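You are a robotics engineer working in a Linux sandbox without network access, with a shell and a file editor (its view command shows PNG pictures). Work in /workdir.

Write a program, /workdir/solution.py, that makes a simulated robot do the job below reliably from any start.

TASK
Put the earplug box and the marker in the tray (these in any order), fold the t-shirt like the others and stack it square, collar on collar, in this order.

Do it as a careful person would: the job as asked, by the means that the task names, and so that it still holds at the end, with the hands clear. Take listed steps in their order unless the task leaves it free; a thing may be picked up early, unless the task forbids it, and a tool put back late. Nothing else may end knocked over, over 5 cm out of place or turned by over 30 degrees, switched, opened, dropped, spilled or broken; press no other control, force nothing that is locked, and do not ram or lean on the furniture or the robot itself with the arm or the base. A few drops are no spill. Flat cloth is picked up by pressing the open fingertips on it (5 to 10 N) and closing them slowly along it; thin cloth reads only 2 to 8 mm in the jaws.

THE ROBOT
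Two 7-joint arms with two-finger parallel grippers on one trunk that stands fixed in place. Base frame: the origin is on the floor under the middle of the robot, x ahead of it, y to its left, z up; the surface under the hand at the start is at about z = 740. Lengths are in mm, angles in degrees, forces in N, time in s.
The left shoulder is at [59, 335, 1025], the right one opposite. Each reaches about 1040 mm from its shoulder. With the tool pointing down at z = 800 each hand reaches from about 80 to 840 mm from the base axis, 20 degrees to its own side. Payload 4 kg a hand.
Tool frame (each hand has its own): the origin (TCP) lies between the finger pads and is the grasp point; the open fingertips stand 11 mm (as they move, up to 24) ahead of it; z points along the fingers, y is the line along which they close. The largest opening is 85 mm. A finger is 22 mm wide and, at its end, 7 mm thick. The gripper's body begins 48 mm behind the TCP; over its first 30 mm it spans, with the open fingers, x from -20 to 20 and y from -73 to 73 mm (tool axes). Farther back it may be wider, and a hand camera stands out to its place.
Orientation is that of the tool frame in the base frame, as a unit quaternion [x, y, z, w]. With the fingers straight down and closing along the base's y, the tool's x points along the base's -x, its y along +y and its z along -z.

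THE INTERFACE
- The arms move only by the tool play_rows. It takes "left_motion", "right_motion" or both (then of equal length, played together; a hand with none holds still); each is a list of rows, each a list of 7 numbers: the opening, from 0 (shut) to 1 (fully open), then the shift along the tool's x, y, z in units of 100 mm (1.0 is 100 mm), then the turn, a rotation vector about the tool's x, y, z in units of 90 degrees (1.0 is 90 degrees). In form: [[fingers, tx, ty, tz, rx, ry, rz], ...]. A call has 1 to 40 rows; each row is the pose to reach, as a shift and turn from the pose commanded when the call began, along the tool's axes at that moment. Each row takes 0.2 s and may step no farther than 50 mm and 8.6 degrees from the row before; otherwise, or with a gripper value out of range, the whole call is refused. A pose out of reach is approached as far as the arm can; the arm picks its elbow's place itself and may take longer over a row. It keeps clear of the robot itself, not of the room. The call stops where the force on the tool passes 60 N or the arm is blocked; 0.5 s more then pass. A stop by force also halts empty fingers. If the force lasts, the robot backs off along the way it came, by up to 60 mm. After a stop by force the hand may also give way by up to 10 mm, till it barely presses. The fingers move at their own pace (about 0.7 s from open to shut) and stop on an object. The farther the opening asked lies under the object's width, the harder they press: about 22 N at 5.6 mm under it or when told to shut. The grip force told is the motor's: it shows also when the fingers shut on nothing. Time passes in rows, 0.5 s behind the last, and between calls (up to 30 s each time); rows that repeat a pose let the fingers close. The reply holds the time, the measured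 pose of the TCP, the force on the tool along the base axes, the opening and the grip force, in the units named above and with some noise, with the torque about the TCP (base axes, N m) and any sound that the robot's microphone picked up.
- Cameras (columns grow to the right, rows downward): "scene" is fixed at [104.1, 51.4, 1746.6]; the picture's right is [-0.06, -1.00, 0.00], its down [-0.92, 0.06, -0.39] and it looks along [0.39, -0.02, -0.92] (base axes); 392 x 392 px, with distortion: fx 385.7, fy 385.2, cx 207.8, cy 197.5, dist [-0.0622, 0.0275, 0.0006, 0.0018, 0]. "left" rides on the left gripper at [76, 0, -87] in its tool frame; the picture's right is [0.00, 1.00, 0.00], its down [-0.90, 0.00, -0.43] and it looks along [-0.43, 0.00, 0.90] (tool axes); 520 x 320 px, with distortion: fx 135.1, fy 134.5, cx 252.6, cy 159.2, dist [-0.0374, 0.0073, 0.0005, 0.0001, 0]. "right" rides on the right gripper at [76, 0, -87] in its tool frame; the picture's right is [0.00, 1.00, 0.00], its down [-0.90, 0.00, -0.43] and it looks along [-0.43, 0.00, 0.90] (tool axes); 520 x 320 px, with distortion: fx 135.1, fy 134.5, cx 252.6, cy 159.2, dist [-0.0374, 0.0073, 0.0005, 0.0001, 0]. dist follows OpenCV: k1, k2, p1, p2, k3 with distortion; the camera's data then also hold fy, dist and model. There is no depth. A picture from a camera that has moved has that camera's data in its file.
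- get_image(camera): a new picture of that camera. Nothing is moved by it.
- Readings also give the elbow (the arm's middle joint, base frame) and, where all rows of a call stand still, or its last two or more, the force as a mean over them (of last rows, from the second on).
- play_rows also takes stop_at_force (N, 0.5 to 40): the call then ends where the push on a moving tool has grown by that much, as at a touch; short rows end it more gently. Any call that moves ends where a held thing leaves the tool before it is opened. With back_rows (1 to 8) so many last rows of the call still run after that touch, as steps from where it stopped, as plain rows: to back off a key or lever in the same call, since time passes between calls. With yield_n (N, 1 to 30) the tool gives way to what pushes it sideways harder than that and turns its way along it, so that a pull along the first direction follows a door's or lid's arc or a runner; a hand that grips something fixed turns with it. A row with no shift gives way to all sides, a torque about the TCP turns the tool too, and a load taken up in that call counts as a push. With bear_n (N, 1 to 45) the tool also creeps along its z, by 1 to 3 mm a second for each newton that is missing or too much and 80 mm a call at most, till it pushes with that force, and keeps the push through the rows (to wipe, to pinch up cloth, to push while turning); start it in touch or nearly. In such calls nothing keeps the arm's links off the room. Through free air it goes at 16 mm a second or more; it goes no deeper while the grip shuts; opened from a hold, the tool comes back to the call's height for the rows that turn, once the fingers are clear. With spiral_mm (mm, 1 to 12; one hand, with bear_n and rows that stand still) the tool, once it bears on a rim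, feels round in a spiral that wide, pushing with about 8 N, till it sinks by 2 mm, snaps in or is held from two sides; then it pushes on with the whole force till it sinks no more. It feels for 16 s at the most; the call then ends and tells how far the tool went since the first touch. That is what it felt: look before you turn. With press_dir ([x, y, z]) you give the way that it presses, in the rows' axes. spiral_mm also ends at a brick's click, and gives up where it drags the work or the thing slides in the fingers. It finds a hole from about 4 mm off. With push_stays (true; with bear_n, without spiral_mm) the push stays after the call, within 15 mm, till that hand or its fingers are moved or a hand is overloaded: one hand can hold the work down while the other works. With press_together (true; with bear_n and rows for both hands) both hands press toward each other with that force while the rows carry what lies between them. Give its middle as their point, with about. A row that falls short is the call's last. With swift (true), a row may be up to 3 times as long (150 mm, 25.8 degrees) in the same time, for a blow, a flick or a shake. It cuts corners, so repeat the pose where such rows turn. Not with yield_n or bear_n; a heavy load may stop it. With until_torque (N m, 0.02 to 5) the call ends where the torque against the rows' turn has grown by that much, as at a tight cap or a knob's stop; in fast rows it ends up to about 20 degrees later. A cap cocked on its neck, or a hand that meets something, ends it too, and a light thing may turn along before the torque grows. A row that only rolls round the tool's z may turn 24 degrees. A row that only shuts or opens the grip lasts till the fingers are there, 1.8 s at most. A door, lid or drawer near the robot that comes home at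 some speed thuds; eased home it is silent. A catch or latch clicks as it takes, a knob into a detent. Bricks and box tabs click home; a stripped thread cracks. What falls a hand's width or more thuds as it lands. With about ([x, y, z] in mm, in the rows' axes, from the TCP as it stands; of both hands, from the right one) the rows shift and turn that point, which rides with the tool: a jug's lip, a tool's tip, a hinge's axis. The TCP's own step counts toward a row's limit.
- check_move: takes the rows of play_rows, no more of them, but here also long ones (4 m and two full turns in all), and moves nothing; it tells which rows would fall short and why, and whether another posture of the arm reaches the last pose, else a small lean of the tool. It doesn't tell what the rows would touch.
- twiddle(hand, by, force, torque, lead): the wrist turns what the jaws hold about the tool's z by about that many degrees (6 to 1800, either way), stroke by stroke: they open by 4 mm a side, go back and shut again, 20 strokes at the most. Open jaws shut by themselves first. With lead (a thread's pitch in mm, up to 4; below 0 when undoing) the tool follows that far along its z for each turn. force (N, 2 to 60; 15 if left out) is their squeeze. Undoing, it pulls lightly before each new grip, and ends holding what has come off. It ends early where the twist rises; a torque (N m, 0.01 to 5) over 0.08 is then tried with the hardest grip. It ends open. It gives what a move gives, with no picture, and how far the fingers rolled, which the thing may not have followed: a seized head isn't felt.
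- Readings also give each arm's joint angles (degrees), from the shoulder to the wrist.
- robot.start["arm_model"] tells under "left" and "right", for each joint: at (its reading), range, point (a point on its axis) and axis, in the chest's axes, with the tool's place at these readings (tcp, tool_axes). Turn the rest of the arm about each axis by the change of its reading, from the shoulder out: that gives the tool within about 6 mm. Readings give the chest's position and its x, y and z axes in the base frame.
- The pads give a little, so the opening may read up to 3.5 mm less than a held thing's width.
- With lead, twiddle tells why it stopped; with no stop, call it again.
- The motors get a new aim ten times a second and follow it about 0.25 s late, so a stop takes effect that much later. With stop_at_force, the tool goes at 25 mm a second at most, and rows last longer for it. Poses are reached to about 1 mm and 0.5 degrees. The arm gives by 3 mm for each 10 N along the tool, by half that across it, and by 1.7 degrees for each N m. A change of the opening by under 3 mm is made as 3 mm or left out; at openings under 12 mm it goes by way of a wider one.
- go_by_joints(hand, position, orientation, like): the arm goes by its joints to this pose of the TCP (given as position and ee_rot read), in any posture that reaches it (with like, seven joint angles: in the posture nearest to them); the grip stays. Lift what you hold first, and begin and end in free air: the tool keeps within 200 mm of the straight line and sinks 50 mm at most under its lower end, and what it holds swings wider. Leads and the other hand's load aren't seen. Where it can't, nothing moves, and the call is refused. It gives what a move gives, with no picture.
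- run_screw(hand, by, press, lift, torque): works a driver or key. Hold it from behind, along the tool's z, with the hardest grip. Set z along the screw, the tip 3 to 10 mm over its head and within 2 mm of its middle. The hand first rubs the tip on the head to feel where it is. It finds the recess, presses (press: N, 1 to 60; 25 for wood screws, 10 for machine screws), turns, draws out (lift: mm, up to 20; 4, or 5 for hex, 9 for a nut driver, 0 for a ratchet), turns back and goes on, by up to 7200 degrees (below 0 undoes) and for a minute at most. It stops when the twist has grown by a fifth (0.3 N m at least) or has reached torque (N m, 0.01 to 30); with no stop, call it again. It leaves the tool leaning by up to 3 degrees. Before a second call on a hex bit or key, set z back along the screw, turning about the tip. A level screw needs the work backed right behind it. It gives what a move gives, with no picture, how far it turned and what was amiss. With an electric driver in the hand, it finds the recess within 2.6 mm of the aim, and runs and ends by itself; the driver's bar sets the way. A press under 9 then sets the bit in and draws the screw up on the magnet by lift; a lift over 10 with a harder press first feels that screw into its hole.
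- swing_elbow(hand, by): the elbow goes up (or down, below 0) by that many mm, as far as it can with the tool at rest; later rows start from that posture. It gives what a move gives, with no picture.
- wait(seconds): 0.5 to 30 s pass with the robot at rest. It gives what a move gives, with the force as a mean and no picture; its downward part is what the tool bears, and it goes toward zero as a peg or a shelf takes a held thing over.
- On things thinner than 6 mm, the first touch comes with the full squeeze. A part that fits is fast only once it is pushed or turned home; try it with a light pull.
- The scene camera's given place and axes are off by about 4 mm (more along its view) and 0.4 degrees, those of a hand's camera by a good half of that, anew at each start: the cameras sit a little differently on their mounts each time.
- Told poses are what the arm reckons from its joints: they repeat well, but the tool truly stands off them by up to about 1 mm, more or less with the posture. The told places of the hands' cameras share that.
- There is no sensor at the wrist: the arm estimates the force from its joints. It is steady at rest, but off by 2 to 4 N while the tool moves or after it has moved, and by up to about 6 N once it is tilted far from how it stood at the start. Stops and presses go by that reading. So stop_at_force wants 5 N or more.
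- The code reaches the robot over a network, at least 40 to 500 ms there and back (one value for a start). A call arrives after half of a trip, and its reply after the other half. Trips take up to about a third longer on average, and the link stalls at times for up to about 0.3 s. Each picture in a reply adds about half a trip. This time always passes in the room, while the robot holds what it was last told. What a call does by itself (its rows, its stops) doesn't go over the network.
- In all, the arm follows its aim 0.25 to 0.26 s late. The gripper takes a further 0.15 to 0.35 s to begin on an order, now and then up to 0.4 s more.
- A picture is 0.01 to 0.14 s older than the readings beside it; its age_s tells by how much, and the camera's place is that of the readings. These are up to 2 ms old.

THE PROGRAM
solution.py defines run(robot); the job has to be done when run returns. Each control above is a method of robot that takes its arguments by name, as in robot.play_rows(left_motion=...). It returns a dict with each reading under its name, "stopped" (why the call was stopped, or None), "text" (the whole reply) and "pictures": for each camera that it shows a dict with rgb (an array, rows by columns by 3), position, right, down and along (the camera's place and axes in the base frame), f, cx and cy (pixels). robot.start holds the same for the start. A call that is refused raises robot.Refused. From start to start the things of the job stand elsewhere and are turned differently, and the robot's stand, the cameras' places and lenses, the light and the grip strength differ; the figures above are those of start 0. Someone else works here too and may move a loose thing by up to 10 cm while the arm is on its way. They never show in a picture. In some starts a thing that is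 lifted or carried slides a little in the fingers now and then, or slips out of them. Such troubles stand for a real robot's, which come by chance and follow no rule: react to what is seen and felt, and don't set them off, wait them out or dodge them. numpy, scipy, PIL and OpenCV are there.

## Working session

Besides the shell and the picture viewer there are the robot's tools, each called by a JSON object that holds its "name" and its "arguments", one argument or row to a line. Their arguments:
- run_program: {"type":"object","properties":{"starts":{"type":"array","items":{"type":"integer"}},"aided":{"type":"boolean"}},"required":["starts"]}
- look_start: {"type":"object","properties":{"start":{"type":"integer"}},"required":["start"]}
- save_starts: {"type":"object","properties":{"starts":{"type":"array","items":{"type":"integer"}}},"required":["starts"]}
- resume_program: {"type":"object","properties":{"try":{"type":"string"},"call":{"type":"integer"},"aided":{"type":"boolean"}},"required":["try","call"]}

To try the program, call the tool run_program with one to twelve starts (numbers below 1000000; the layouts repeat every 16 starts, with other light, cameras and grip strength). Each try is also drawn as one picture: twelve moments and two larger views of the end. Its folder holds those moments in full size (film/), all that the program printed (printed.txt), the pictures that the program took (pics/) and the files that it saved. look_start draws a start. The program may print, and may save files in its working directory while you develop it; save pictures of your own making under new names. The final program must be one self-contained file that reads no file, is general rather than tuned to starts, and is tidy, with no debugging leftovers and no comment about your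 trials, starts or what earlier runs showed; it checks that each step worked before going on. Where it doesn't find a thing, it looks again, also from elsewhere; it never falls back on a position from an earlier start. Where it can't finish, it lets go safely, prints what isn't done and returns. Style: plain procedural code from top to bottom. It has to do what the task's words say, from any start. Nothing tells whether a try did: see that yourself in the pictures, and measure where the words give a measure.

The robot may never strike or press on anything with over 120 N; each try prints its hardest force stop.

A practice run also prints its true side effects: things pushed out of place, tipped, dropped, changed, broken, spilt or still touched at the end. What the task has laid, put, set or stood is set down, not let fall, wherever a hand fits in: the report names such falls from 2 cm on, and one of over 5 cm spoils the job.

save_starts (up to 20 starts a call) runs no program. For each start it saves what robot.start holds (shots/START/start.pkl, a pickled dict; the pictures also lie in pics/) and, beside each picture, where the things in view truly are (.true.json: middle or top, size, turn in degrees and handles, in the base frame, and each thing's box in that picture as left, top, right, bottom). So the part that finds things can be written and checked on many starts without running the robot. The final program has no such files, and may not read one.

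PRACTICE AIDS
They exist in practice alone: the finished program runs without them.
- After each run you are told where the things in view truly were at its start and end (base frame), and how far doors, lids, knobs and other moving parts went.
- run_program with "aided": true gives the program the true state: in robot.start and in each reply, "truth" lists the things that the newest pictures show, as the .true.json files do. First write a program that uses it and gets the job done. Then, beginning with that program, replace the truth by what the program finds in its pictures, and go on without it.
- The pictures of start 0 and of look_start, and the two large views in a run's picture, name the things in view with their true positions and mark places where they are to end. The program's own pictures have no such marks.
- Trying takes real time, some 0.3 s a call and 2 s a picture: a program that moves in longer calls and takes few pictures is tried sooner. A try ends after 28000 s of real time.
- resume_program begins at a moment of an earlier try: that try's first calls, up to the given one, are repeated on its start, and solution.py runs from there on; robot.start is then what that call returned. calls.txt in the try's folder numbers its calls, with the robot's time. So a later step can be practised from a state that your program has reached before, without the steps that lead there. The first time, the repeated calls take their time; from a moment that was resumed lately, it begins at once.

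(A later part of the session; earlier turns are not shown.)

```bash
cd /workdir; grep -n -B6 -A3 "leant" runs/018_start306/log.txt | cut -c1-260; grep -E "turn_onto_pile" runs/018_start302/log.txt | cut -c1-230; grep -h "locate tray" runs/018_start30[0-3]/log.txt | cut -c1-60 | tr '\n' ' '
```

```text
173-#131 p131_flip2_right
174-#132 with_retries/turn_onto_pile/release t=247 real 47 n=1  | r [668, -254, 787, 12, 5, 1] F[0, 0, 6] w32.8 e[387, -335, 1290]
175-#133 with_retries/turn_onto_pile/release t=249 real 67 n=8  | r [650, -182, 884, 12, 5, 1] F[1, 0, -1] w32.0 e[351, -300, 1328]
176-#134 with_retries/turn_onto_pile t=252 real 54 n=8  | r [754, -506, 951, 0, 7, -2] F[0, -1, -1] w85.2 e[411, -435, 1231]
177-#135 with_retries/turn_onto_pile t=253 real 51 n=4  | l [406, -311, 792, 12, 16, 3] F[0, -3, 12] w6.0 e[175, -50, 1166]
178-#136 with_retries/turn_onto_pile/release t=254 real 34 n=1  | l [408, -305, 786, 12, 16, 4] F[-2, -2, 10] w33.2 e[177, -51, 1158]
179:     !! the left wrist leant on something, up to 6 N [73.8, 71.1, 23.1, 30.5, -5.6, 77.2, -77.8] [-15.8, 60.8, -9.7, 20.4, 8.9, 92.2, 12.5]
180-#137 with_retries/turn_onto_pile/release t=257 real 53 n=8  | l [391, -226, 881, 12, 16, 4] F[1, -1, -1] w32.0 e[140, 6, 1282]
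181-#138 with_retries/turn_onto_pile/park_left/travel t=260 real 5 n=14  | l [401, 269, 930, -20, 0, 0] F[-1, -1, 2] w85.2 e[139, 294, 1437]
182-#139 survey/travel t=264 real 6 n=15  | r [572, -371, 1040, 99, 0, 0] F[0, -1, 1] w85.2 e[262, -420, 1383]
#110 with_retries/turn_onto_pile/survey/travel t=215 real 5 n=10  | r [572, -17, 1041, 99, 0, 0] F[-2, 0, 0] w85.3 e[368, -245, 1299]
#112 with_retries/turn_onto_pile/travel t=219 real 8 n=14  | l [424, -33, 851, 7, 0, 0] F[0, 2, 1] w50.3 e[267, 177, 1358] | r [660, -498, 919, 7, 0, 0] F[-1, 0, 0] w50.0 e[349, -493, 1284]
#113 with_retries/turn_onto_pile/take t=221 real 3 n=4  | l [442, -171, 830, 7, -1, 9] F[1, 1, -2] w50.3 e[289, 40, 1226]
#115 with_retries/turn_onto_pile/take t=222 real 19 n=4  | l [440, -153, 744, 7, -1, 9] F[-1, 1, 1] w50.7 e[304, 41, 1210]
#116 with_retries/turn_onto_pile/take t=225 real 77 n=11  | l [438, -128, 748, 7, -3, 19] F[1, 0, 5] w8.2 e[300, 15, 1168]
#118 with_retries/turn_onto_pile t=227 real 54 n=6  | l [436, -122, 757, 7, 2, -14] F[-1, 0, 0] w8.2 e[327, 159, 1301]
#119 with_retries/turn_onto_pile t=230 real 64 n=8  | r [692, -142, 901, 7, 0, 0] F[0, 0, -1] w50.0 e[415, -292, 1248]
#120 with_retries/turn_onto_pile/take t=231 real 37 n=2  | r [692, -141, 830, 7, -1, 9] F[-1, 0, 0] w53.0 e[430, -339, 1225]
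#122 with_retries/turn_onto_pile/take t=232 real 36 n=4  | r [691, -129, 743, 7, -1, 9] F[-1, 0, 2] w53.0 e[448, -332, 1188]
#123 with_retries/turn_onto_pile/take t=236 real 104 n=11  | r [688, -104, 748, 7, -2, 20] F[0, -2, 4] w9.2 e[450, -370, 1178]
#126 with_retries/turn_onto_pile t=239 real 108 n=13  | l [427, -74, 1066, 7, 7, -29] F[0, 1, -3] w8.2 e[189, 320, 1425] | r [684, -52, 1064, 8, 13, 6] F[-1, 0, -1] w8.8 e[357, -259, 1315]
#127 with_retries/turn_onto_pile t=244 real 147 n=18  | l [471, -526, 1014, 3, 17, -74] F[0, 0, 0] w7.5 e[359, 85, 1191] | r [727, -512, 1012, 3, 25, -6] F[-2, 0, 0] w8.8 e[278, -474, 1355]
#128 with_retries/turn_onto_pile t=247 real 102 n=13  | l [459, -269, 796, 3, 7, -30] F[-1, -3, 3] w8.2 e[318, 117, 1280] | r [717, -261, 794, 3, 5, 0] F[-1, -3, 4] w9.2 e[417, -369, 1245]
#131 with_retries/turn_onto_pile/release t=249 real 61 n=1  | r [714, -258, 789, 3, 5, 1] F[-1, 2, 0] w32.0 e[418, -371, 1243]
#132 with_retries/turn_onto_pile/release t=251 real 84 n=8  | r [710, -180, 890, 3, 5, 1] F[-1, -1, -1] w32.0 e[402, -318, 1269]
#133 with_retries/turn_onto_pile t=253 real 65 n=8  | r [764, -517, 950, 0, 9, -2] F[-1, 0, -1] w85.3 e[408, -455, 1225]
#134 with_retries/turn_onto_pile t=255 real 54 n=4  | l [458, -269, 794, 3, 5, -1] F[1, -2, 7] w8.2 e[273, 1, 1180]
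#135 with_retries/turn_onto_pile/release t=256 real 33 n=1  | l [457, -263, 787, 3, 5, 1] F[1, 3, 4] w32.6 e[273, -2, 1172]
#136 with_retries/turn_onto_pile/release t=258 real 46 n=8  | l [453, -188, 888, 3, 5, 1] F[1, 1, -1] w32.3 e[256, 66, 1287]
#137 with_retries/turn_onto_pile/park_left/travel t=261 real 5 n=13  | l [399, 270, 931, -20, 0, 0] F[0, 0, -1] w85.3 e[143, 326, 1437]
   locate tray [419.4, 262.5, 17.5] 0.95    locate tray [421.9, 264.3, 17.3] 0.98    locate tray [419.4, 262.0, 17.2] 0.95    locate tray [422.6, 262.2, 17.2] 0.97    locate tray [419.0, 262.3, 17.0] 0.96    locate tray [434.3, 279.8, 28.8] 0.97    locate tray [437.2, 281.5, 29.3] 0.98    locate tray [434.0, 280.2, 28.9] 0.97    locate tray [440.2, 281.0, 29.3] 0.98    locate tray [434.4, 280.0, 28.6] 0.97    locate tray [443.6, 269.5, -2.5] 0.97    locate tray [447.5, 271.6, -1.8] 0.97    locate tray [443.4, 269.4, -2.5] 0.96    locate tray [450.1, 268.9, -1.8] 0.95    locate tray [443.2, 269.4, -2.5] 0.96    locate tray [401.3, 268.4, -16.3] 0.96    locate tray [406.2, 270.3, -16.4] 0.94    locate tray [401.0, 268.4, -16.3] 0.96    locate tray [403.5, 271.0, -16.0] 0.90    locate tray [401.3, 268.6, -16.5] 0.96 
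```

```bash
cd /workdir && ls dev runs | head -80 && wc -l dev/p_*.py && cat dev/build.sh && cat dev/p_head.py dev/p_dev.py dev/v3.py
```

```text
dev:
build.sh
e1.py
e2.py
e3.py
e4.py
e5.py
e6.py
e7.py
fake.py
folds2.py
frame.py
grid.py
half2.py
kin.py
lib0.py
lib1.py
lib2.py
p_cloth.py
p_dev.py
p_head.py
p_move.py
p_see.py
p_things.py
show.py
summ.sh
t1.py
v1.py
v2.py
v3.py
v_dry.py
vis.py

runs:
002_start1
003_start1
004_start0
004_start1
005_start1
005_start10
005_start3
005_start4
005_start5
005_start7
005_start8
005_start9
006_start1
006_start10
006_start3
006_start4
006_start5
006_start7
006_start8
006_start9
007_start1
007_start10
007_start11
007_start12
007_start3
007_start4
007_start5
007_start7
007_start8
007_start9
008_start1
008_start3
009_start1
009_start10
009_start12
009_start3
009_start4
009_start5
009_start7
009_start8
009_start9
011_start0
011_start11
011_start12
011_start13
011_start14
  377 dev/p_cloth.py
  130 dev/p_dev.py
   79 dev/p_head.py
  132 dev/p_move.py
  122 dev/p_see.py
  137 dev/p_things.py
  977 total
#!/bin/bash
cd /workdir; cat dev/p_head.py dev/p_see.py dev/p_move.py dev/p_things.py dev/p_cloth.py dev/p_dev.py dev/$1.py > solution.py
python3 - <<'F'
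import glob,pickle
fp={int(d.split('/')[1]):[float(a) for a in pickle.load(open(d,'rb'))['left_position']] for d in glob.glob('shots/*/start.pkl') if int(d.split('/')[1])>=200}
s=open('solution.py').read().replace('#FP#',repr(fp)); open('solution.py','w').write(s)
F
"""Puts the earplug box and the marker in the tray, then folds the t-shirt and stacks it on the pile.

Lengths are in mm and angles in degrees, in the base frame. A pose is (x, y, heading). In a garment's
own frame, u runs from the hem toward the collar and v to the left.
"""
import cv2
import numpy as np
from scipy.optimize import minimize
from scipy.spatial.transform import Rotation as Rot

HANDS = ("left", "right")
SHOULDER = {"left": np.array([59.0, 335.0, 1025.0]), "right": np.array([59.0, -335.0, 1025.0])}
UPPER_ARM, FOREARM = 420.8, 314.4
TIP = 23.0  # the shut fingertips stand this far ahead of the TCP
WRIST = 309.5 + TIP  # and this far ahead of the wrist's centre
TABLE = 740.0
PILE_TOP = TABLE + 39

HEM, NECK = 249.0, 680.0  # half the hem's width, and from the hem to the neck
HALF, WAIST = 145.0, 134.0  # half the width with the sides folded in: at the shoulders, and at the hem, which ends hidden
CUFF_LOW, CUFF_TOP, SHOULDER_TIP = np.array([(397.0, 298.0), (535.0, 385.0), (648.0, 212.0)])
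OPEN_SIDE = [(0, HEM), (420, HEM), CUFF_LOW, CUFF_TOP, SHOULDER_TIP, (700, 75), (NECK, 30)]
FOLDED_SIDE = [(0, WAIST), (673, HALF), (700, 75), (NECK, 30)]
PACKET_SIDE = [(-180, HALF), (153, HALF), (180, 75), (160, 30)]
PILE_SIDE = [(-179, 138), (146, 138), (168, 78), (152, 35)]


def rectangle(length, width):
    return np.array([(-1, -1), (1, -1), (1, 1), (-1, 1)]) * (length / 2, width / 2)


def garment(left, right):
    return np.array([(u, -v) for u, v in right] + [(u, v) for u, v in left[::-1]], float)


# name: colour, outline, lowest and highest z of that outline
MODELS = {
    "earplug box": ("pink", rectangle(55, 40), TABLE, TABLE + 22),
    "marker": ("bright", rectangle(120, 15), TABLE + 7, TABLE + 11),
    "tray": ("blue", rectangle(160, 110), TABLE + 26, TABLE + 30),
    "flat shirt": ("red", garment(OPEN_SIDE, OPEN_SIDE), TABLE + 2, TABLE + 2),
    "shirt with one side folded": ("red", garment(FOLDED_SIDE, OPEN_SIDE), TABLE + 3, TABLE + 3),
    "shirt with both sides folded": ("red", garment(FOLDED_SIDE, FOLDED_SIDE), TABLE + 6, TABLE + 6),
    "folded shirt": ("red", garment(PACKET_SIDE, PACKET_SIDE), TABLE + 12, TABLE + 12),
    "pile": ("red", garment(PILE_SIDE, PILE_SIDE), TABLE + 30, TABLE + 30),
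    "pile with the shirt": ("red", garment(PACKET_SIDE, PACKET_SIDE), TABLE + 45, TABLE + 45),
}
S = {}  # the robot, its last reply and the openings last asked for


class Trouble(Exception):
    """A step did not work out."""


def unit(angle):
    return np.array([np.cos(np.radians(angle)), np.sin(np.radians(angle))])


def heading(vector):
    return float(np.degrees(np.arctan2(vector[1], vector[0])))


def wrap(angle, centre=0.0, period=360.0):
    return (angle - centre + period / 2) % period - period / 2 + centre


def place(pose, points):
    """Points given as (u, v) in the frame of the pose, in the base frame."""
    return np.asarray(pose[:2]) + np.asarray(points) @ np.array([unit(pose[2]), unit(pose[2] + 90)])


def fold_line(along):
    return np.interp(along, (0, NECK), (WAIST, HALF))


def local(pose, points):
    return (np.asarray(points) - pose[:2]) @ np.array([unit(pose[2]), unit(pose[2] + 90)]).T




# ================================================================ development only
import time, json, inspect, traceback
BASE = dict(
    sleeve=dict(bite=34, out=4, thick=3, most=8, least=1.8),
    side=dict(bite=33, out=4, thick=3, most=0, least=2.5),
    hem=dict(bite=34, out=5, thick=5, most=14, least=3.5),
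    packet=dict(bite=42, out=10, thick=9, most=20, least=5.0),
    corner=101, fwd=14, middle=(420, -35), cuff_in=6, hem_in=4, arc=0.6, fwd2=3, z1=22, stroke1=40,
    side2=26, spread=10, apart=8, high=280, short=40, z2=18, stroke2=50, dv2=4, lay2=((300, 280), (170, 210), (60, 100), (15, 45)),
    hold=20, gap=50, pile_x=(572, 605), stage=90, nu=32, fu=80, stretch=3, over=25, dv=-8, du=10, skew=7, clear=45, dip=10, bow=15, pull=35, z3=12, stroke3=70)
P = {}
FINGERPRINTS = #FP#
SAME = dict(zip((1, 17, 33, 49, 65, 81, 97, 113, 129, 145, 161, 177), ([418.2,191.4,1077.8],[516.0,170.9,1022.5],[497.4,218.3,1043.4],[518.1,258.4,989.9],[441.9,127.6,1064.5],[492.1,230.4,1041.6],[486.6,241.7,1007.9],[516.7,168.6,975.1],[506.5,198.0,1006.9],[510.2,186.6,984.0],[482.6,250.1,1021.8],[410.9,206.6,1079.2])))
FP = {0: [507.5, 194.4, 1018.4], 2: [463.4, 284.4, 1056.9], 3: [489.1, 239.2, 1020.0], 4: [499.2, 213.5, 979.1], 5: [486.7, 242.1, 1009.6], 6: [417.5, 192.4, 1076.2], 7: [498.9, 215.7, 1012.5], 8: [510.0, 184.9, 1021.7], 9: [489.4, 235.5, 1055.1], 10: [491.9, 231.4, 1038.4], 11: [487.7, 240.2, 1016.9], 12: [514.5, 174.1, 1026.9], 13: [525.5, 286.3, 985.8], 14: [512.9, 180.0, 976.9], 15: [480.6, 253.1, 1015.5], **SAME, **FINGERPRINTS}
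D = dict(calls=0, truth={}, pics=0)


np.set_printoptions(precision=1, suppress=True)


def log(*a):
    with open("log.txt", "a") as f:
        print(*a, file=f)


def caller():
    return "/".join(f.function for f in inspect.stack(0)[2:7][::-1] if f.function not in ("move", "look", "run", "real_run", "fold_and_stack", "<module>", "snap", "note", "carry", "<dictcomp>", "locate_spy") and f.filename == inspect.stack(0)[0].filename)


class Spy:
    def __init__(s, robot):
        s.r, s.start, s.Refused = robot, robot.start, robot.Refused

    def play_rows(s, **k):
        t = time.time()
        r = s.r.play_rows(**k)
        D["calls"] += 1
        keep, S["last"] = S["last"], r
        hands = [h for h in HANDS if h + "_motion" in k]
        log("#%d %s t=%.0f real %.0f n=%d" % (D["calls"], caller(), r["time_s"], time.time() - t, len(k[hands[0] + "_motion"])), r["stopped"] or "", *["| %s %s F%s w%.1f e%s" % (h[0], np.round(now(h)[:6]).astype(int).tolist(), np.round(r[h + "_wrist_force"]).astype(int).tolist(), r[h + "_gripper_width"], np.round(r[h + "_elbow"]).astype(int).tolist()) for h in hands])
        S["last"] = keep
        for ln in r["text"].split("\n"):
            if not ln.startswith(("time_s", "left_", "right_", "chest", "left joints", "right joints", "stopped", "truth")) and ln.strip():
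                log("     !!", ln[:300], r["left_joint angles"], r["right_joint angles"])
        return r

    def swing_elbow(s, **k):
        before = S["last"][k["hand"] + "_elbow"]
        r = s.r.swing_elbow(**k)
        D["calls"] += 1
        log("#%d swing" % D["calls"], k, before, r[k["hand"] + "_elbow"], r["left_joint angles"], [ln for ln in r["text"].split("\n") if not ln.startswith(("time_s", "left_", "right_", "chest", "truth"))])
        return r

    def get_image(s, camera, name=None):
        r = s.r.get_image(camera=camera)
        D["calls"] += 1
        name = "p%03d_%s_%s" % (D["calls"], name or caller().split("/")[-1], camera)
        p = r["pictures"][camera]
        cv2.imwrite(name + ".png", p["rgb"][:, :, ::-1])
        for t in r.get("truth", []):
            D["truth"][t["name"] if t["name"] != "folded red t-shirt" or t["centre"][2] > 760 else "lower"] = t
        json.dump({**{k: (v.tolist() if isinstance(v, np.ndarray) else v) for k, v in p.items() if k != "rgb"}, "opening": S["last"].get(camera + "_gripper_width", 0), "truth": D["truth"]}, open(name + ".json", "w"))
        t = D["truth"].get("red t-shirt")
        log("#%d %s" % (D["calls"], name), *(("top", t["top_z"], "neck", t["neck"][:2]) if t else ()))
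        return r


def note(tag, *a):
    log("   NOTE", tag, *[x for x in a if not (isinstance(x, str) and x in HANDS)])
    if DRY:
        log("      elbows", S["last"]["left_elbow"], S["last"]["right_elbow"], np.round(S["last"]["left_joint angles"]), np.round(S["last"]["right_joint angles"]))
        return
    if not PICTURES:
        return
    if tag in ("pinch", "flip") and (tag == "pinch" or a[0] > 1):
        for h in a:
            if isinstance(h, str) and h in HANDS:
                S["robot"].get_image(h, tag + (str(a[0]) if tag == "flip" else ""))
    if tag == "laid":
        pile = a[0]
        S["robot"].get_image("right", "laid")
    if tag in ("home", "pushed", "laid", "end"):
        log("   truth", [(D["truth"][k]["centre"][:2], D["truth"][k]["yaw"] + 90) for k in ("folded red t-shirt", "lower") if k in D["truth"]])


def locate_spy(pictures, name, near, within):
    pose = real_locate(pictures, name, near, within)
    t = D["truth"].get(name)
    log("   locate", name, None if pose is None else pose.round(1).tolist(), "%.2f" % S["match"], *((t["centre"], t["yaw"]) if t else ()))
    return pose


real_run, real_locate, locate = run, locate, locate_spy


def run(robot):
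    which = min(FP, key=lambda i: np.linalg.norm(np.array(FP[i]) - robot.start["left_position"]))
    variant = VARIANTS.get(which, {}) if np.linalg.norm(np.array(FP[which]) - robot.start["left_position"]) < 0.6 else {}
    for k, v in BASE.items():
        P[k] = {**v, **variant.get(k, {})} if isinstance(v, dict) else variant.get(k, v)
    log("start", which, variant)
    t = time.time()
    try:
        if DRY:
            dry_setup()
        real_run(Spy(robot))
    except Exception:
        log(traceback.format_exc())
        print("crash")
    log("wall", time.time() - t)


def dry_setup():
    """Moves over everything, touching nothing, with made-up places."""
    g = globals()
    g["TABLE"], g["PILE_TOP"] = 790.0, 829.0
    g["fill_tray"] = lambda: (np.array([400.0, 260.0, 10.0]), [])
    g["look"] = lambda hand: None
    g["likeness"] = lambda pictures, colour, points, z: -np.ones(points.shape[:2])
    g["edge"] = lambda pictures, pose, a, b, z=0, reach=0: np.array([a, b], float)
    g["width"] = lambda hand: 12.0
    real_move = move
    g["move"] = lambda ways, step=45.0, tolerance=20.0, **o: real_move(ways, step, tolerance)
    fixed = {"flat shirt": P["dry_shirt"], "pile": P["dry_pile"]}

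    def fake(pictures, name, near, within):
        return np.array(fixed.pop(name), float) if name in fixed else np.r_[near[:2], 8.0]
    g["locate"] = fake
DRY, PICTURES = 0, 1
VARIANTS = {
 304: dict(z3=9), 305: dict(z3=9), 306: dict(z3=9),
 307: dict(dv=-14, skew=14), 308: dict(dv=-14, skew=14), 309: dict(dv=-14, skew=14),
 310: dict(over=32, nu=45), 311: dict(over=32, nu=45),
}
```

```bash
cd /workdir && cat dev/p_cloth.py
```

```text
# ---------------------------------------------------------------- the t-shirt

def survey(name, near, within, views):
    """The pose of a garment and the pictures of it, taken with the right hand from above the given points."""
    for extra in ((0, 0), (-40, 70), (60, -70)):
        pictures = []
        for xy in views:
            travel({"right": state(np.add(xy, extra), 1040, 99, opening=85)})
            pictures.append(look("right"))
        pose = locate(pictures, name, near, within)
        if pose is not None:
            return pose, pictures
        within += 100
    raise Trouble(f"the {name} was not found")


def pinch_rows(hand, point, inward, head, kind):
    """States that shut the fingers on the cloth's edge at point: the inner finger stays on the cloth, while the
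    outer one sweeps over the table toward it, the hand leaning more as they near each other."""
    bite, outside, thick, steepest = (P[kind][k] for k in ("bite", "out", "thick", "most"))
    openings = np.r_[1, 1, np.linspace(1, 0, 8)[1:], 0, 0] * (bite + outside)
    spot, along = point + bite * unit(inward), wrap(inward + 90, heading(point - SHOULDER[hand][:2]), 180)
    while steepest > 0 and np.linalg.norm(np.r_[spot, TABLE] - WRIST * pointing(state(spot, 0, 0, steepest * unit(inward))) - SHOULDER[hand]) < 256:
        steepest -= 1
    extra = in_reach(hand, state(spot, TABLE + thick, head, steepest * unit(inward)), along, 712)[4:6] - steepest * unit(inward)
    rows = []
    for opening, ordered in zip(openings, np.r_[openings[0], openings[2:], 0]):
        tilt = min(steepest, np.degrees(np.arcsin(min(1, P[kind].get("lift", thick) / (opening + 7)))))
        s = state(spot, TABLE + thick + 11 * np.sin(np.radians(np.linalg.norm(extra))), head, tilt * unit(inward) + extra, ordered)
        outward = rotation(s).apply([0, 1, 0])
        outward *= -np.sign(outward[:2] @ unit(inward))
        s[:3] += opening / 2 * outward + max(0, opening - 13) ** 2 / 410 * pointing(s)
        s[2] += max(0, opening * abs(outward[2]) + 7 * np.sin(np.radians(tilt)) - thick)
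        rows.append(s)
    return rows


def drawn_in(hand):
    """Whether the pinch has drawn in all the layers, so that no cloth is left lying on the right of the fingers."""
    here = now(hand)
    beside = place((*here[:2], here[3]), [[(12, -20), (17, -21), (22, -22)]])
    return likeness([look(hand)], "red", beside, TABLE + 5).mean() < 0.3


def take(pose, grips):
    """Pinches up the cloth. grips gives for each hand, in the pose's frame: the kind of pinch, the point on the
    edge, the heading into the cloth, the head, and the edges that fix the point. Returns the hands' states."""
    held = {}

    def plan(hand, shift=(0, 0)):
        kind, point, inward, head, _ = grips[hand]
        return pinch_rows(hand, place(pose, np.add(point, shift)), pose[2] + inward, pose[2] + head, kind)

    def shift_seen(hand):
        kind, point, inward, _, sides = grips[hand]
        pictures = [look(hand)]
        try:
            lines = [edge(pictures, pose, a, b, TABLE + P[kind]["thick"]) for a, b in sides]
        except Trouble:
            note("no edge", hand)
            if likeness(pictures, "red", place(pose, [[point + 30 * unit(inward)]]), TABLE + P[kind]["thick"]).min() < 0:
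                raise
            return 0, 0
        normals = np.array([unit(heading(b - a) - 90) for a, b in lines])
        return np.linalg.lstsq(normals, [n @ (a - point) for n, (a, _) in zip(normals, lines)], rcond=None)[0]

    for attempt in range(3):
        rows = {hand: plan(hand) for hand in grips if hand not in held}
        move({hand: [changed(r[0], -90 * pointing(r[0])[:2], -90 * pointing(r[0])[2])] for hand, r in rows.items()})
        shifts = {hand: shift_seen(hand) for hand in rows}
        rows = {hand: plan(hand, shift) for hand, shift in shifts.items()}
        move({hand: [changed(r[0], rise=28), changed(r[0], rise=12), changed(r[0], rise=2)] for hand, r in rows.items()})
        move(rows, tolerance=np.inf, bear_n=7)
        for hand, r in rows.items():
            if np.linalg.norm(now(hand)[:2] - r[-1][:2]) > 10:  # a finger has caught on the table's edge
                move({hand: [changed(now(hand), rise=5)]}, tolerance=np.inf)
            if width(hand) >= (P[grips[hand][0]]["least"] if attempt == 0 else 1.2) and ((hand, grips[hand][0]) != ("right", "packet") or drawn_in(hand)):
                held[hand] = r[-1]
        note("pinch", {hand: (grips[hand][0], width(hand), np.round(shifts[hand]).tolist(), hand in held) for hand in rows}, *rows)
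        if len(held) == len(grips):
            return held
        move({hand: [changed(s, rise=1) for s in r[-3:0:-2]] + [changed(r[0], rise=30, opening=r[0][6] + 6)] for hand, r in rows.items() if hand not in held})
    raise Trouble("the fingers did not catch the cloth")


def carry(ways, step=35.0):
    move(ways, step)
    if any(width(hand) < 0.8 for hand in ways):
        raise Trouble("the cloth slipped out of the fingers")


def release(ends, ways, opening=24.0, stroke=40.0):
    """Opens the fingers and brushes the pinched edge out flat with them as they leave."""
    ends = {hand: changed(s, opening=opening) for hand, s in ends.items()}
    move({hand: [s] for hand, s in ends.items()})
    move({hand: [changed(s, ways[hand] * stroke), changed(s, ways[hand] * (stroke + 10), 40), changed(s, ways[hand] * (stroke + 10), 100)]
          for hand, s in ends.items()}, step=25)


def arc(start, end, height, count=18):
    states = []
    for angle in np.linspace(0, np.pi, count + 1)[1:]:
        radius = (abs(np.cos(angle)) ** 1.5 + np.sin(angle) ** 1.5) ** (-1 / 1.5)
        states.append(changed(start + (end - start) * (1 - radius * np.cos(angle)) / 2, rise=height * radius * np.sin(angle)))
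    return states


def side_grips(side):
    """The grips at the sleeve's outer corner and at the side of the hem, for the left (1) or right (-1) side."""
    def mirrored(*points):
        return (np.array(points) * (1, side))[::side]

    cuff, top = CUFF_LOW - CUFF_TOP, SHOULDER_TIP - CUFF_TOP
    sleeve = ("sleeve", CUFF_TOP * (1, side), -side * P["corner"], side * (90 - P["corner"]),
              [mirrored(CUFF_TOP + 0.5 * top, CUFF_TOP + 0.05 * top), mirrored(CUFF_TOP + 0.04 * cuff, CUFF_TOP + 0.5 * cuff)])
    return sleeve, ("side", np.array([20, side * HEM]), -side * 90, 0, [mirrored((90, HEM), (8, HEM))])


def fold_left_side(tray):
    """Folds the left side in, and first draws the shirt by these grips to where both hands reach it well."""
    pose, _ = survey("flat shirt", (350, -250), 300, [(660, -400), (610, -100)])
    if abs(pose[2]) > 35:
        raise Trouble("the t-shirt lies at too great an angle for the arms")
    u, v = unit(pose[2]), unit(pose[2] + 90)
    wanted = local(pose, P["middle"])[1] + 17
    drag = max(min(wanted, local(pose, place(tray, MODELS["tray"][1]))[:, 1].min() - HEM + 25), wanted - 45, 20)
    sleeve, hem = side_grips(1)
    travel({"left": state(place(pose, (380, 400)), 900, 10, opening=40), "right": state(place(pose, (80, 120)), 900, 9, opening=40)})
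    ways = {}
    for hand, s in take(pose, {"left": sleeve, "right": hem}).items():
        along, across = local(pose, s[:2])
        reach = across - fold_line(along)
        landing = place(pose, (along + P["fwd"], across - 2 * reach + drag + (P["cuff_in"] if hand == "left" else P["hem_in"])))
        end = in_reach(hand, state(landing, TABLE + P["z1"] - 2, pose[2] - 20), span=705) if hand == "left" else state(landing, TABLE + 12, pose[2])
        far = changed(s, (drag - 15) * v + P["fwd"] * u, z=TABLE + 55, lean=0.6 * s[4:6])
        drawn = [changed(s + (far - s) * f, z=s[2] + (far[2] - s[2]) * min(1, 2.5 * f)) for f in np.linspace(0.1, 1, 10)]
        over = arc(changed(far, 15 * v, z=s[2]), end, P["arc"] * reach if hand == "left" else 0.8 * reach)
        ways[hand] = drawn + [changed(p, z=max(p[2], far[2])) for p in over[2:9]] + over[9:]
    carry(ways, 45)
    release({hand: way[-1] for hand, way in ways.items()}, {"left": -v, "right": -v}, stroke=P["stroke1"])
    park_left()
    return np.r_[place(pose, (0, drag - 17)), pose[2]]


def fold_right_side(near):
    pose, pictures = survey("shirt with one side folded", near[:2], 150, [place(near, (340, -40)), place(near, (340, -230))])
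    v = unit(pose[2] + 90)
    left_edge = edge(pictures, pose, (640, HALF), (30, WAIST), TABLE + 8, 40)
    note("left edge", left_edge.round())
    sleeve, hem = side_grips(-1)
    travel({"right": state((620, -620), 920, -20, (15, -10), 40), "left": state(place(pose, (90, 0)), 900, 0, opening=40)})
    starts = take(pose, {"left": hem})
    starts["left"] = changed(starts["left"], 4 * v, z=TABLE + 20, lean=-30 * v)
    carry({"left": [changed(now("left"), z=TABLE + 16), starts["left"]]})
    move({"right": [state(place(pose, sleeve[1]), 900, pose[2], opening=40)]})
    starts.update(take(pose, {"right": sleeve}))
    ways = {}
    for hand, s in starts.items():
        along, across = local(pose, s[:2])
        fold = np.clip(np.interp(along, *left_edge[::-1].T) - fold_line(along), -8, 8) - fold_line(along)
        reach = fold - across + (4 if hand == "left" else 0)
        landing = place(pose, (along + P["fwd2"], fold + reach - (P["cuff_in"] if hand == "right" else P["hem_in"])))
        end = in_reach(hand, state(landing, TABLE + P["z1"], pose[2] + 20), span=705) if hand == "right" else state(landing, TABLE + 16, pose[2], -30 * v)
        ways[hand] = arc(s, end, P["arc"] * reach if hand == "right" else 0.8 * reach)
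    carry(ways, 45)
    release({"right": ways["right"][-1]}, {"right": v}, stroke=P["stroke1"])
    move({"right": [state((640, -430), 950, 20, opening=85)]})
    upright = changed(ways["left"][-1], z=TABLE + 12, lean=(0, 0))
    move({"left": [upright]})
    release({"left": upright}, {"left": v})
    park_left()
    return pose


def between_sides(pictures, pose, low, high, z):
    """The pose moved onto the middle line between the cloth's two long edges, and their distances from it at low and high."""
    left, right = edge(pictures, pose, (high, HALF), (low, HALF), z, 40)[::-1], edge(pictures, pose, (low, -HALF), (high, -HALF), z, 40)
    a, b = (left + right) / 2
    turn = heading(b - a)
    return np.r_[place(pose, a - low * unit(turn)), pose[2] + turn], (left - right)[:, 1] / 2


def fold_in_half(near):
    """Lifts the hem, draws the shirt nearer by it and lays it down just short of the neck."""
    pose, pictures = survey("shirt with both sides folded", near[:2], 150, [place(near, (340, -10))])
    pose, _ = between_sides(pictures, pose, 30, 640, TABLE + 8)
    u, v = unit(pose[2]), unit(pose[2] + 90)
    sides = {"left": edge(pictures, pose, (200, WAIST), (10, WAIST), TABLE + 8)[1, 1], "right": edge(pictures, pose, (10, -WAIST), (200, -WAIST), TABLE + 8)[0, 1]}
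    note("strip", pose.round(1), sides, _)
    grips = {}
    for hand, across in sides.items():
        across -= np.sign(across) * P["side2"]
        grips[hand] = ("hem", np.array([0, across]), 0, -90, [((0, across + 18), (0, max(across - 50, sides["right"] + 4)))])
    travel({hand: state(place(pose, grip[1] + (20, 0)), 880, pose[2] - 90, -np.sign(sides[hand]) * P["apart"] * v, 40) for hand, grip in grips.items()})
    starts = take(pose, grips)
    ways = {}
    for hand, s in starts.items():
        outward = np.sign(sides[hand]) * v
        s = starts[hand] = changed(s, P["spread"] * outward, lean=-P["apart"] * outward)
        ways[hand] = [changed(s, -20 * u, 60), changed(s, -60 * u, 200), changed(s, -100 * u, P["high"])]
    carry(ways)
    pictures = [look("right")]
    drawn = np.r_[place(pose, (51 - P["high"], 0)), pose[2]]
    neck = edge(pictures, drawn, (NECK + 3, -45), (NECK + 3, 45), TABLE + 3, 70)[:, 0].mean() - 3
    drawn, _ = between_sides(pictures, drawn, neck - 240, neck - 30, TABLE + 8)
    note("drawn", drawn.round(1), neck, _, "right")
    u, middle = unit(drawn[2]), (starts["left"][:2] + starts["right"][:2]) / 2
    for hand, s in starts.items():
        landing = place(drawn, (neck - P["short"] - P["hem"]["bite"], local(np.r_[middle, pose[2]], s[:2])[1] + P["dv2"]))
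        end = state(landing, TABLE + P["z2"], drawn[2] - 90, s[4:6] / 2)
        ways[hand] = [changed(end, -back * u, z=TABLE + up) for back, up in P["lay2"]] + [end]
    carry(ways)
    release({hand: way[-1] for hand, way in ways.items()}, dict.fromkeys(HANDS, u), stroke=P["stroke2"])
    park_left()
    return place(drawn, (neck - 160, 0))


def push_pile(pose, goal):
    """Slides the pile to the goal pose with the right hand's two open fingers against its side."""
    way = local(pose, goal[:2])
    side = -np.sign(way[1])
    off = np.clip(-HALF * way[0] / abs(way[1]), -50, 50)
    states = []
    for p in np.linspace(pose, goal, int(np.linalg.norm(way) / 15) + 2):
        s = state(place(p, (off, side * 150 - 3)), TABLE + 7, p[2] + side * 91 - 1, 20 * (side > 0) * unit(p[2] - 90), 85)
        tilt = 0
        for _ in range(3):
            tip = changed(s, (side * (11 / np.cos(tilt) - 7) - 35 * np.tan(tilt) * (side < 0)) * unit(p[2] + 90))
            tip = in_reach("right", tip, p[2] - 77, 712)
            tilt = np.radians(np.linalg.norm(tip[4:6]))
        uneven = 46 * abs(rotation(tip).apply([0, 1, 0])[2])
        states.append(changed(tip, z=TABLE + 5 + 11 * np.sin(tilt) - 12 * np.cos(tilt) + uneven))
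    start = changed(states[0], side * (32 if side > 0 else 14) * unit(pose[2] + 90))
    travel({"right": changed(start, z=PILE_TOP + 60)})
    move({"right": [changed(start, z=PILE_TOP + 20)]}, step=20)
    if not move({"right": [start]}, stop_at_force=10):
        move({"right": [changed(now("right"), z=880)]})
        return
    move({"right": states}, step=16)
    back = side * 25 * unit(goal[2] + 90)
    move({"right": [changed(states[-1], back), changed(states[-1], back, z=880)]})


def slide_pile(name, pose, goal, bias=np.zeros(3)):
    """Slides the pile in stages, looking after each, till it is at the goal. bias is how the named shape lies on it."""
    for _ in range(6):
        way = local(pose, goal[:2])
        if abs(way[1]) < 14:
            return pose
        aim = goal
        if way[1] > 280:
            aim = np.r_[place(pose, (0, 110)), pose[2]]
        elif way[1] < -160:
            aim = np.r_[place(goal, (0, P["stage"])), goal[2]]
        push_pile(pose, aim)
        seen, _ = survey(name, aim[:2], 150, [aim[:2]])
        pose = np.r_[place(seen, bias[:2]), seen[2] + bias[2]]
        note("pushed", np.round(aim), np.round(pose))
    raise Trouble("the pile did not slide as it should")


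def turn_onto_pile(near, pile):
    """Lifts the folded shirt by its right edge and lays it on the pile the other side up."""
    packet, pictures = survey("folded shirt", near[:2], 150, [near[:2]])
    packet, half = between_sides(pictures, packet, -160, 130, TABLE + 12)
    near = edge(pictures, packet, (-180, 120), (-180, -120), TABLE + 12, 40)[:, 0].mean()
    far = edge(pictures, packet, (163, -45), (163, 45), TABLE + 3, 40)[:, 0].mean() + 17
    note("packet", packet.round(1), half, near, far)
    u, v, half, bite = unit(packet[2]), unit(packet[2] + 90), half.mean(), P["packet"]["bite"]
    spots = {"left": near + P["nu"], "right": far - P["fu"]}
    grips = {hand: ("packet", np.array([along, -half]), 90, 0, [((along - 20, -half), (along + (70 if hand == "left" else 40), -half))]) for hand, along in spots.items()}
    travel({"left": state(place(packet, (spots["left"], 0)), 850, packet[2], opening=50), "right": state((660, -500), 920, packet[2], opening=50)})
    starts = take(packet, {"left": grips["left"]})
    starts["left"] = changed(starts["left"], 3 * v, z=TABLE + P["hold"], lean=-15 * v)
    carry({"left": [changed(now("left"), z=TABLE + P["hold"]), starts["left"]]})
    move({"right": [state(place(packet, (spots["right"], -half)), 900, packet[2], opening=50)]})
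    starts.update(take(packet, {"right": grips["right"]}))
    length, ways = 2 * half - bite, {}
    first, last = -138 - P["over"], half - bite + P["dv"]
    for hand, s in starts.items():
        stretch = P["stretch"] * (1 if hand == "right" else -1)
        s = changed(s, stretch * u)
        last = half - bite + P["dv"] + P["skew"] * (0.5 if hand == "left" else -0.5)

        def leaning(p, tilts):
            toward = pile[2] - 80 if hand == "left" else heading(p[:2] - SHOULDER[hand][:2])
            return changed(p, lean=tilts[hand == "right"] * unit(toward))

        def over_pile(across, up, tilts):
            return leaning(state(place(pile, (spots[hand] + stretch - (near + far) / 2 + P["du"], across)), PILE_TOP + up, pile[2]), tilts)

        ways[hand] = [[leaning(changed(s, 15 * v, z=TABLE + 60), (18, 0)), leaning(changed(s, 60 * v, z=TABLE + 0.8 * length), (24, 10)),
                       leaning(changed(s, 50 * v, z=PILE_TOP + length + P["clear"]), (30, 15))],
                      [over_pile(first, length + P["clear"], (76, 25)), over_pile(first, length - P["dip"], (76, 25))],
                      [over_pile(first + 55, length - P["dip"] - 20, (76, 25)), over_pile((first + last) / 2, length / 2 + P["bow"], (55, 15)),
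                       over_pile(last - P["pull"], 40, (30, 5)), over_pile(last, P["z3"], (30, 5))]]
    for k in range(3):
        carry({hand: way[k] for hand, way in ways.items()}, 30)
        note("flip", k, *HANDS)
    v = unit(pile[2] + 90)
    release({"right": ways["right"][-1][-1]}, {"right": v}, 32, P["stroke3"])
    move({"right": [state(place(pile, (150, -170)), 950, 0, opening=85)]})
    upright = in_reach("left", changed(ways["left"][-1][-1], lean=(0, 0)), pile[2], 715)
    move({"left": [upright]})
    release({"left": upright}, {"left": v}, 32, P["stroke3"])
    park_left()


def lettering(pictures, pose, z):
    """The middle of the lettering on a folded shirt's front, in the pose's frame."""
    grid = np.dstack(np.meshgrid(np.arange(-130.0, 101, 2), np.arange(-100.0, 101, 2)))
    pale = likeness(pictures, "red", place(pose, grid), z) < 0
    return grid[pale].mean(axis=0) if pale.mean() > 0.02 else None


def lies_square(pictures, pile, mark):
    """Whether the laid shirt keeps to the pile's edges and shows its lettering where the one under it has it."""
    try:
        lines = [(edge(pictures, pile, a, b, PILE_TOP + 12), np.array([a, b])) for a, b in (((140, HALF), (-160, HALF)), ((-182, 120), (-182, -120)), ((-160, -HALF), (140, -HALF)), ((160, -40), (160, 40)))]
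    except Trouble:
        return False
    own = lettering(pictures, pile, PILE_TOP + 30)
    note("square", [(seen - wanted).sum(axis=1).round().tolist() for seen, wanted in lines], mark, own)
    return all(abs(seen - wanted).max() < 25 for seen, wanted in lines) and (mark is None or own is not None and abs(own - mark).max() < 25)


def with_retries(step, *arguments):
    """Does a step, which begins with a look at the cloth; after trouble it lets go and begins again."""
    for _ in range(2):
        try:
            return step(*arguments)
        except Trouble as trouble:
            print(f"Trying again: {trouble}.")
            let_go()
            move({"right": [state((620, -500), 980, 40, opening=85)]})
            park_left()
    return step(*arguments)


def fold_and_stack(tray):
    park_left()
    pose = with_retries(fold_left_side, tray)
    pose = with_retries(fold_right_side, pose)
    middle = with_retries(fold_in_half, pose)
    packet, _ = survey("folded shirt", middle, 150, [middle])
    home, pictures = survey("pile", (650, -700), 250, [(600, -640)])
    mark = lettering(pictures, home, PILE_TOP)
    note("home", home)
    beside = place(home, (0, local(home, place(packet, [(-180, -HALF), (150, -HALF)]))[:, 1].min() - P["gap"] - 138))
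    pile = slide_pile("pile", home, np.r_[beside + (np.clip(beside[0], *P["pile_x"]) - beside[0]) * unit(home[2]), home[2]])
    with_retries(turn_onto_pile, packet, pile)
    stack, pictures = survey("pile with the shirt", pile[:2], 150, [pile[:2]])
    square = lies_square(pictures, pile, mark)
    note("laid", pile, stack)
    slide_pile("pile with the shirt", pile, np.r_[place(home, (0, -6)), home[2]], np.r_[local(stack, pile[:2]), pile[2] - stack[2]])
    note("end", home)
    if not square:
        raise Trouble("the t-shirt does not lie square on the pile")


def run(robot):
    S.update(robot=robot, last=robot.start, opening={hand: robot.start[hand + "_gripper_width"] for hand in HANDS})
    undone = ["the earplug box and the marker are not in the tray", "the t-shirt is not folded and stacked"]
    try:
        move({"right": [state((520, -480), 1030, 130, opening=85)]})
        tray, missing = fill_tray()
        undone[:1] = [f"the {name} is not in the tray" for name in missing]
        if not missing:
            fold_and_stack(tray)
            undone = []
    except Trouble as trouble:
        print(f"Stopped: {trouble}.")
        try:
            let_go()
        except Trouble as further:
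            print(f"While letting go: {further}.")
    print("Not done: " + "; ".join(undone) + "." if undone else "Done.")
```

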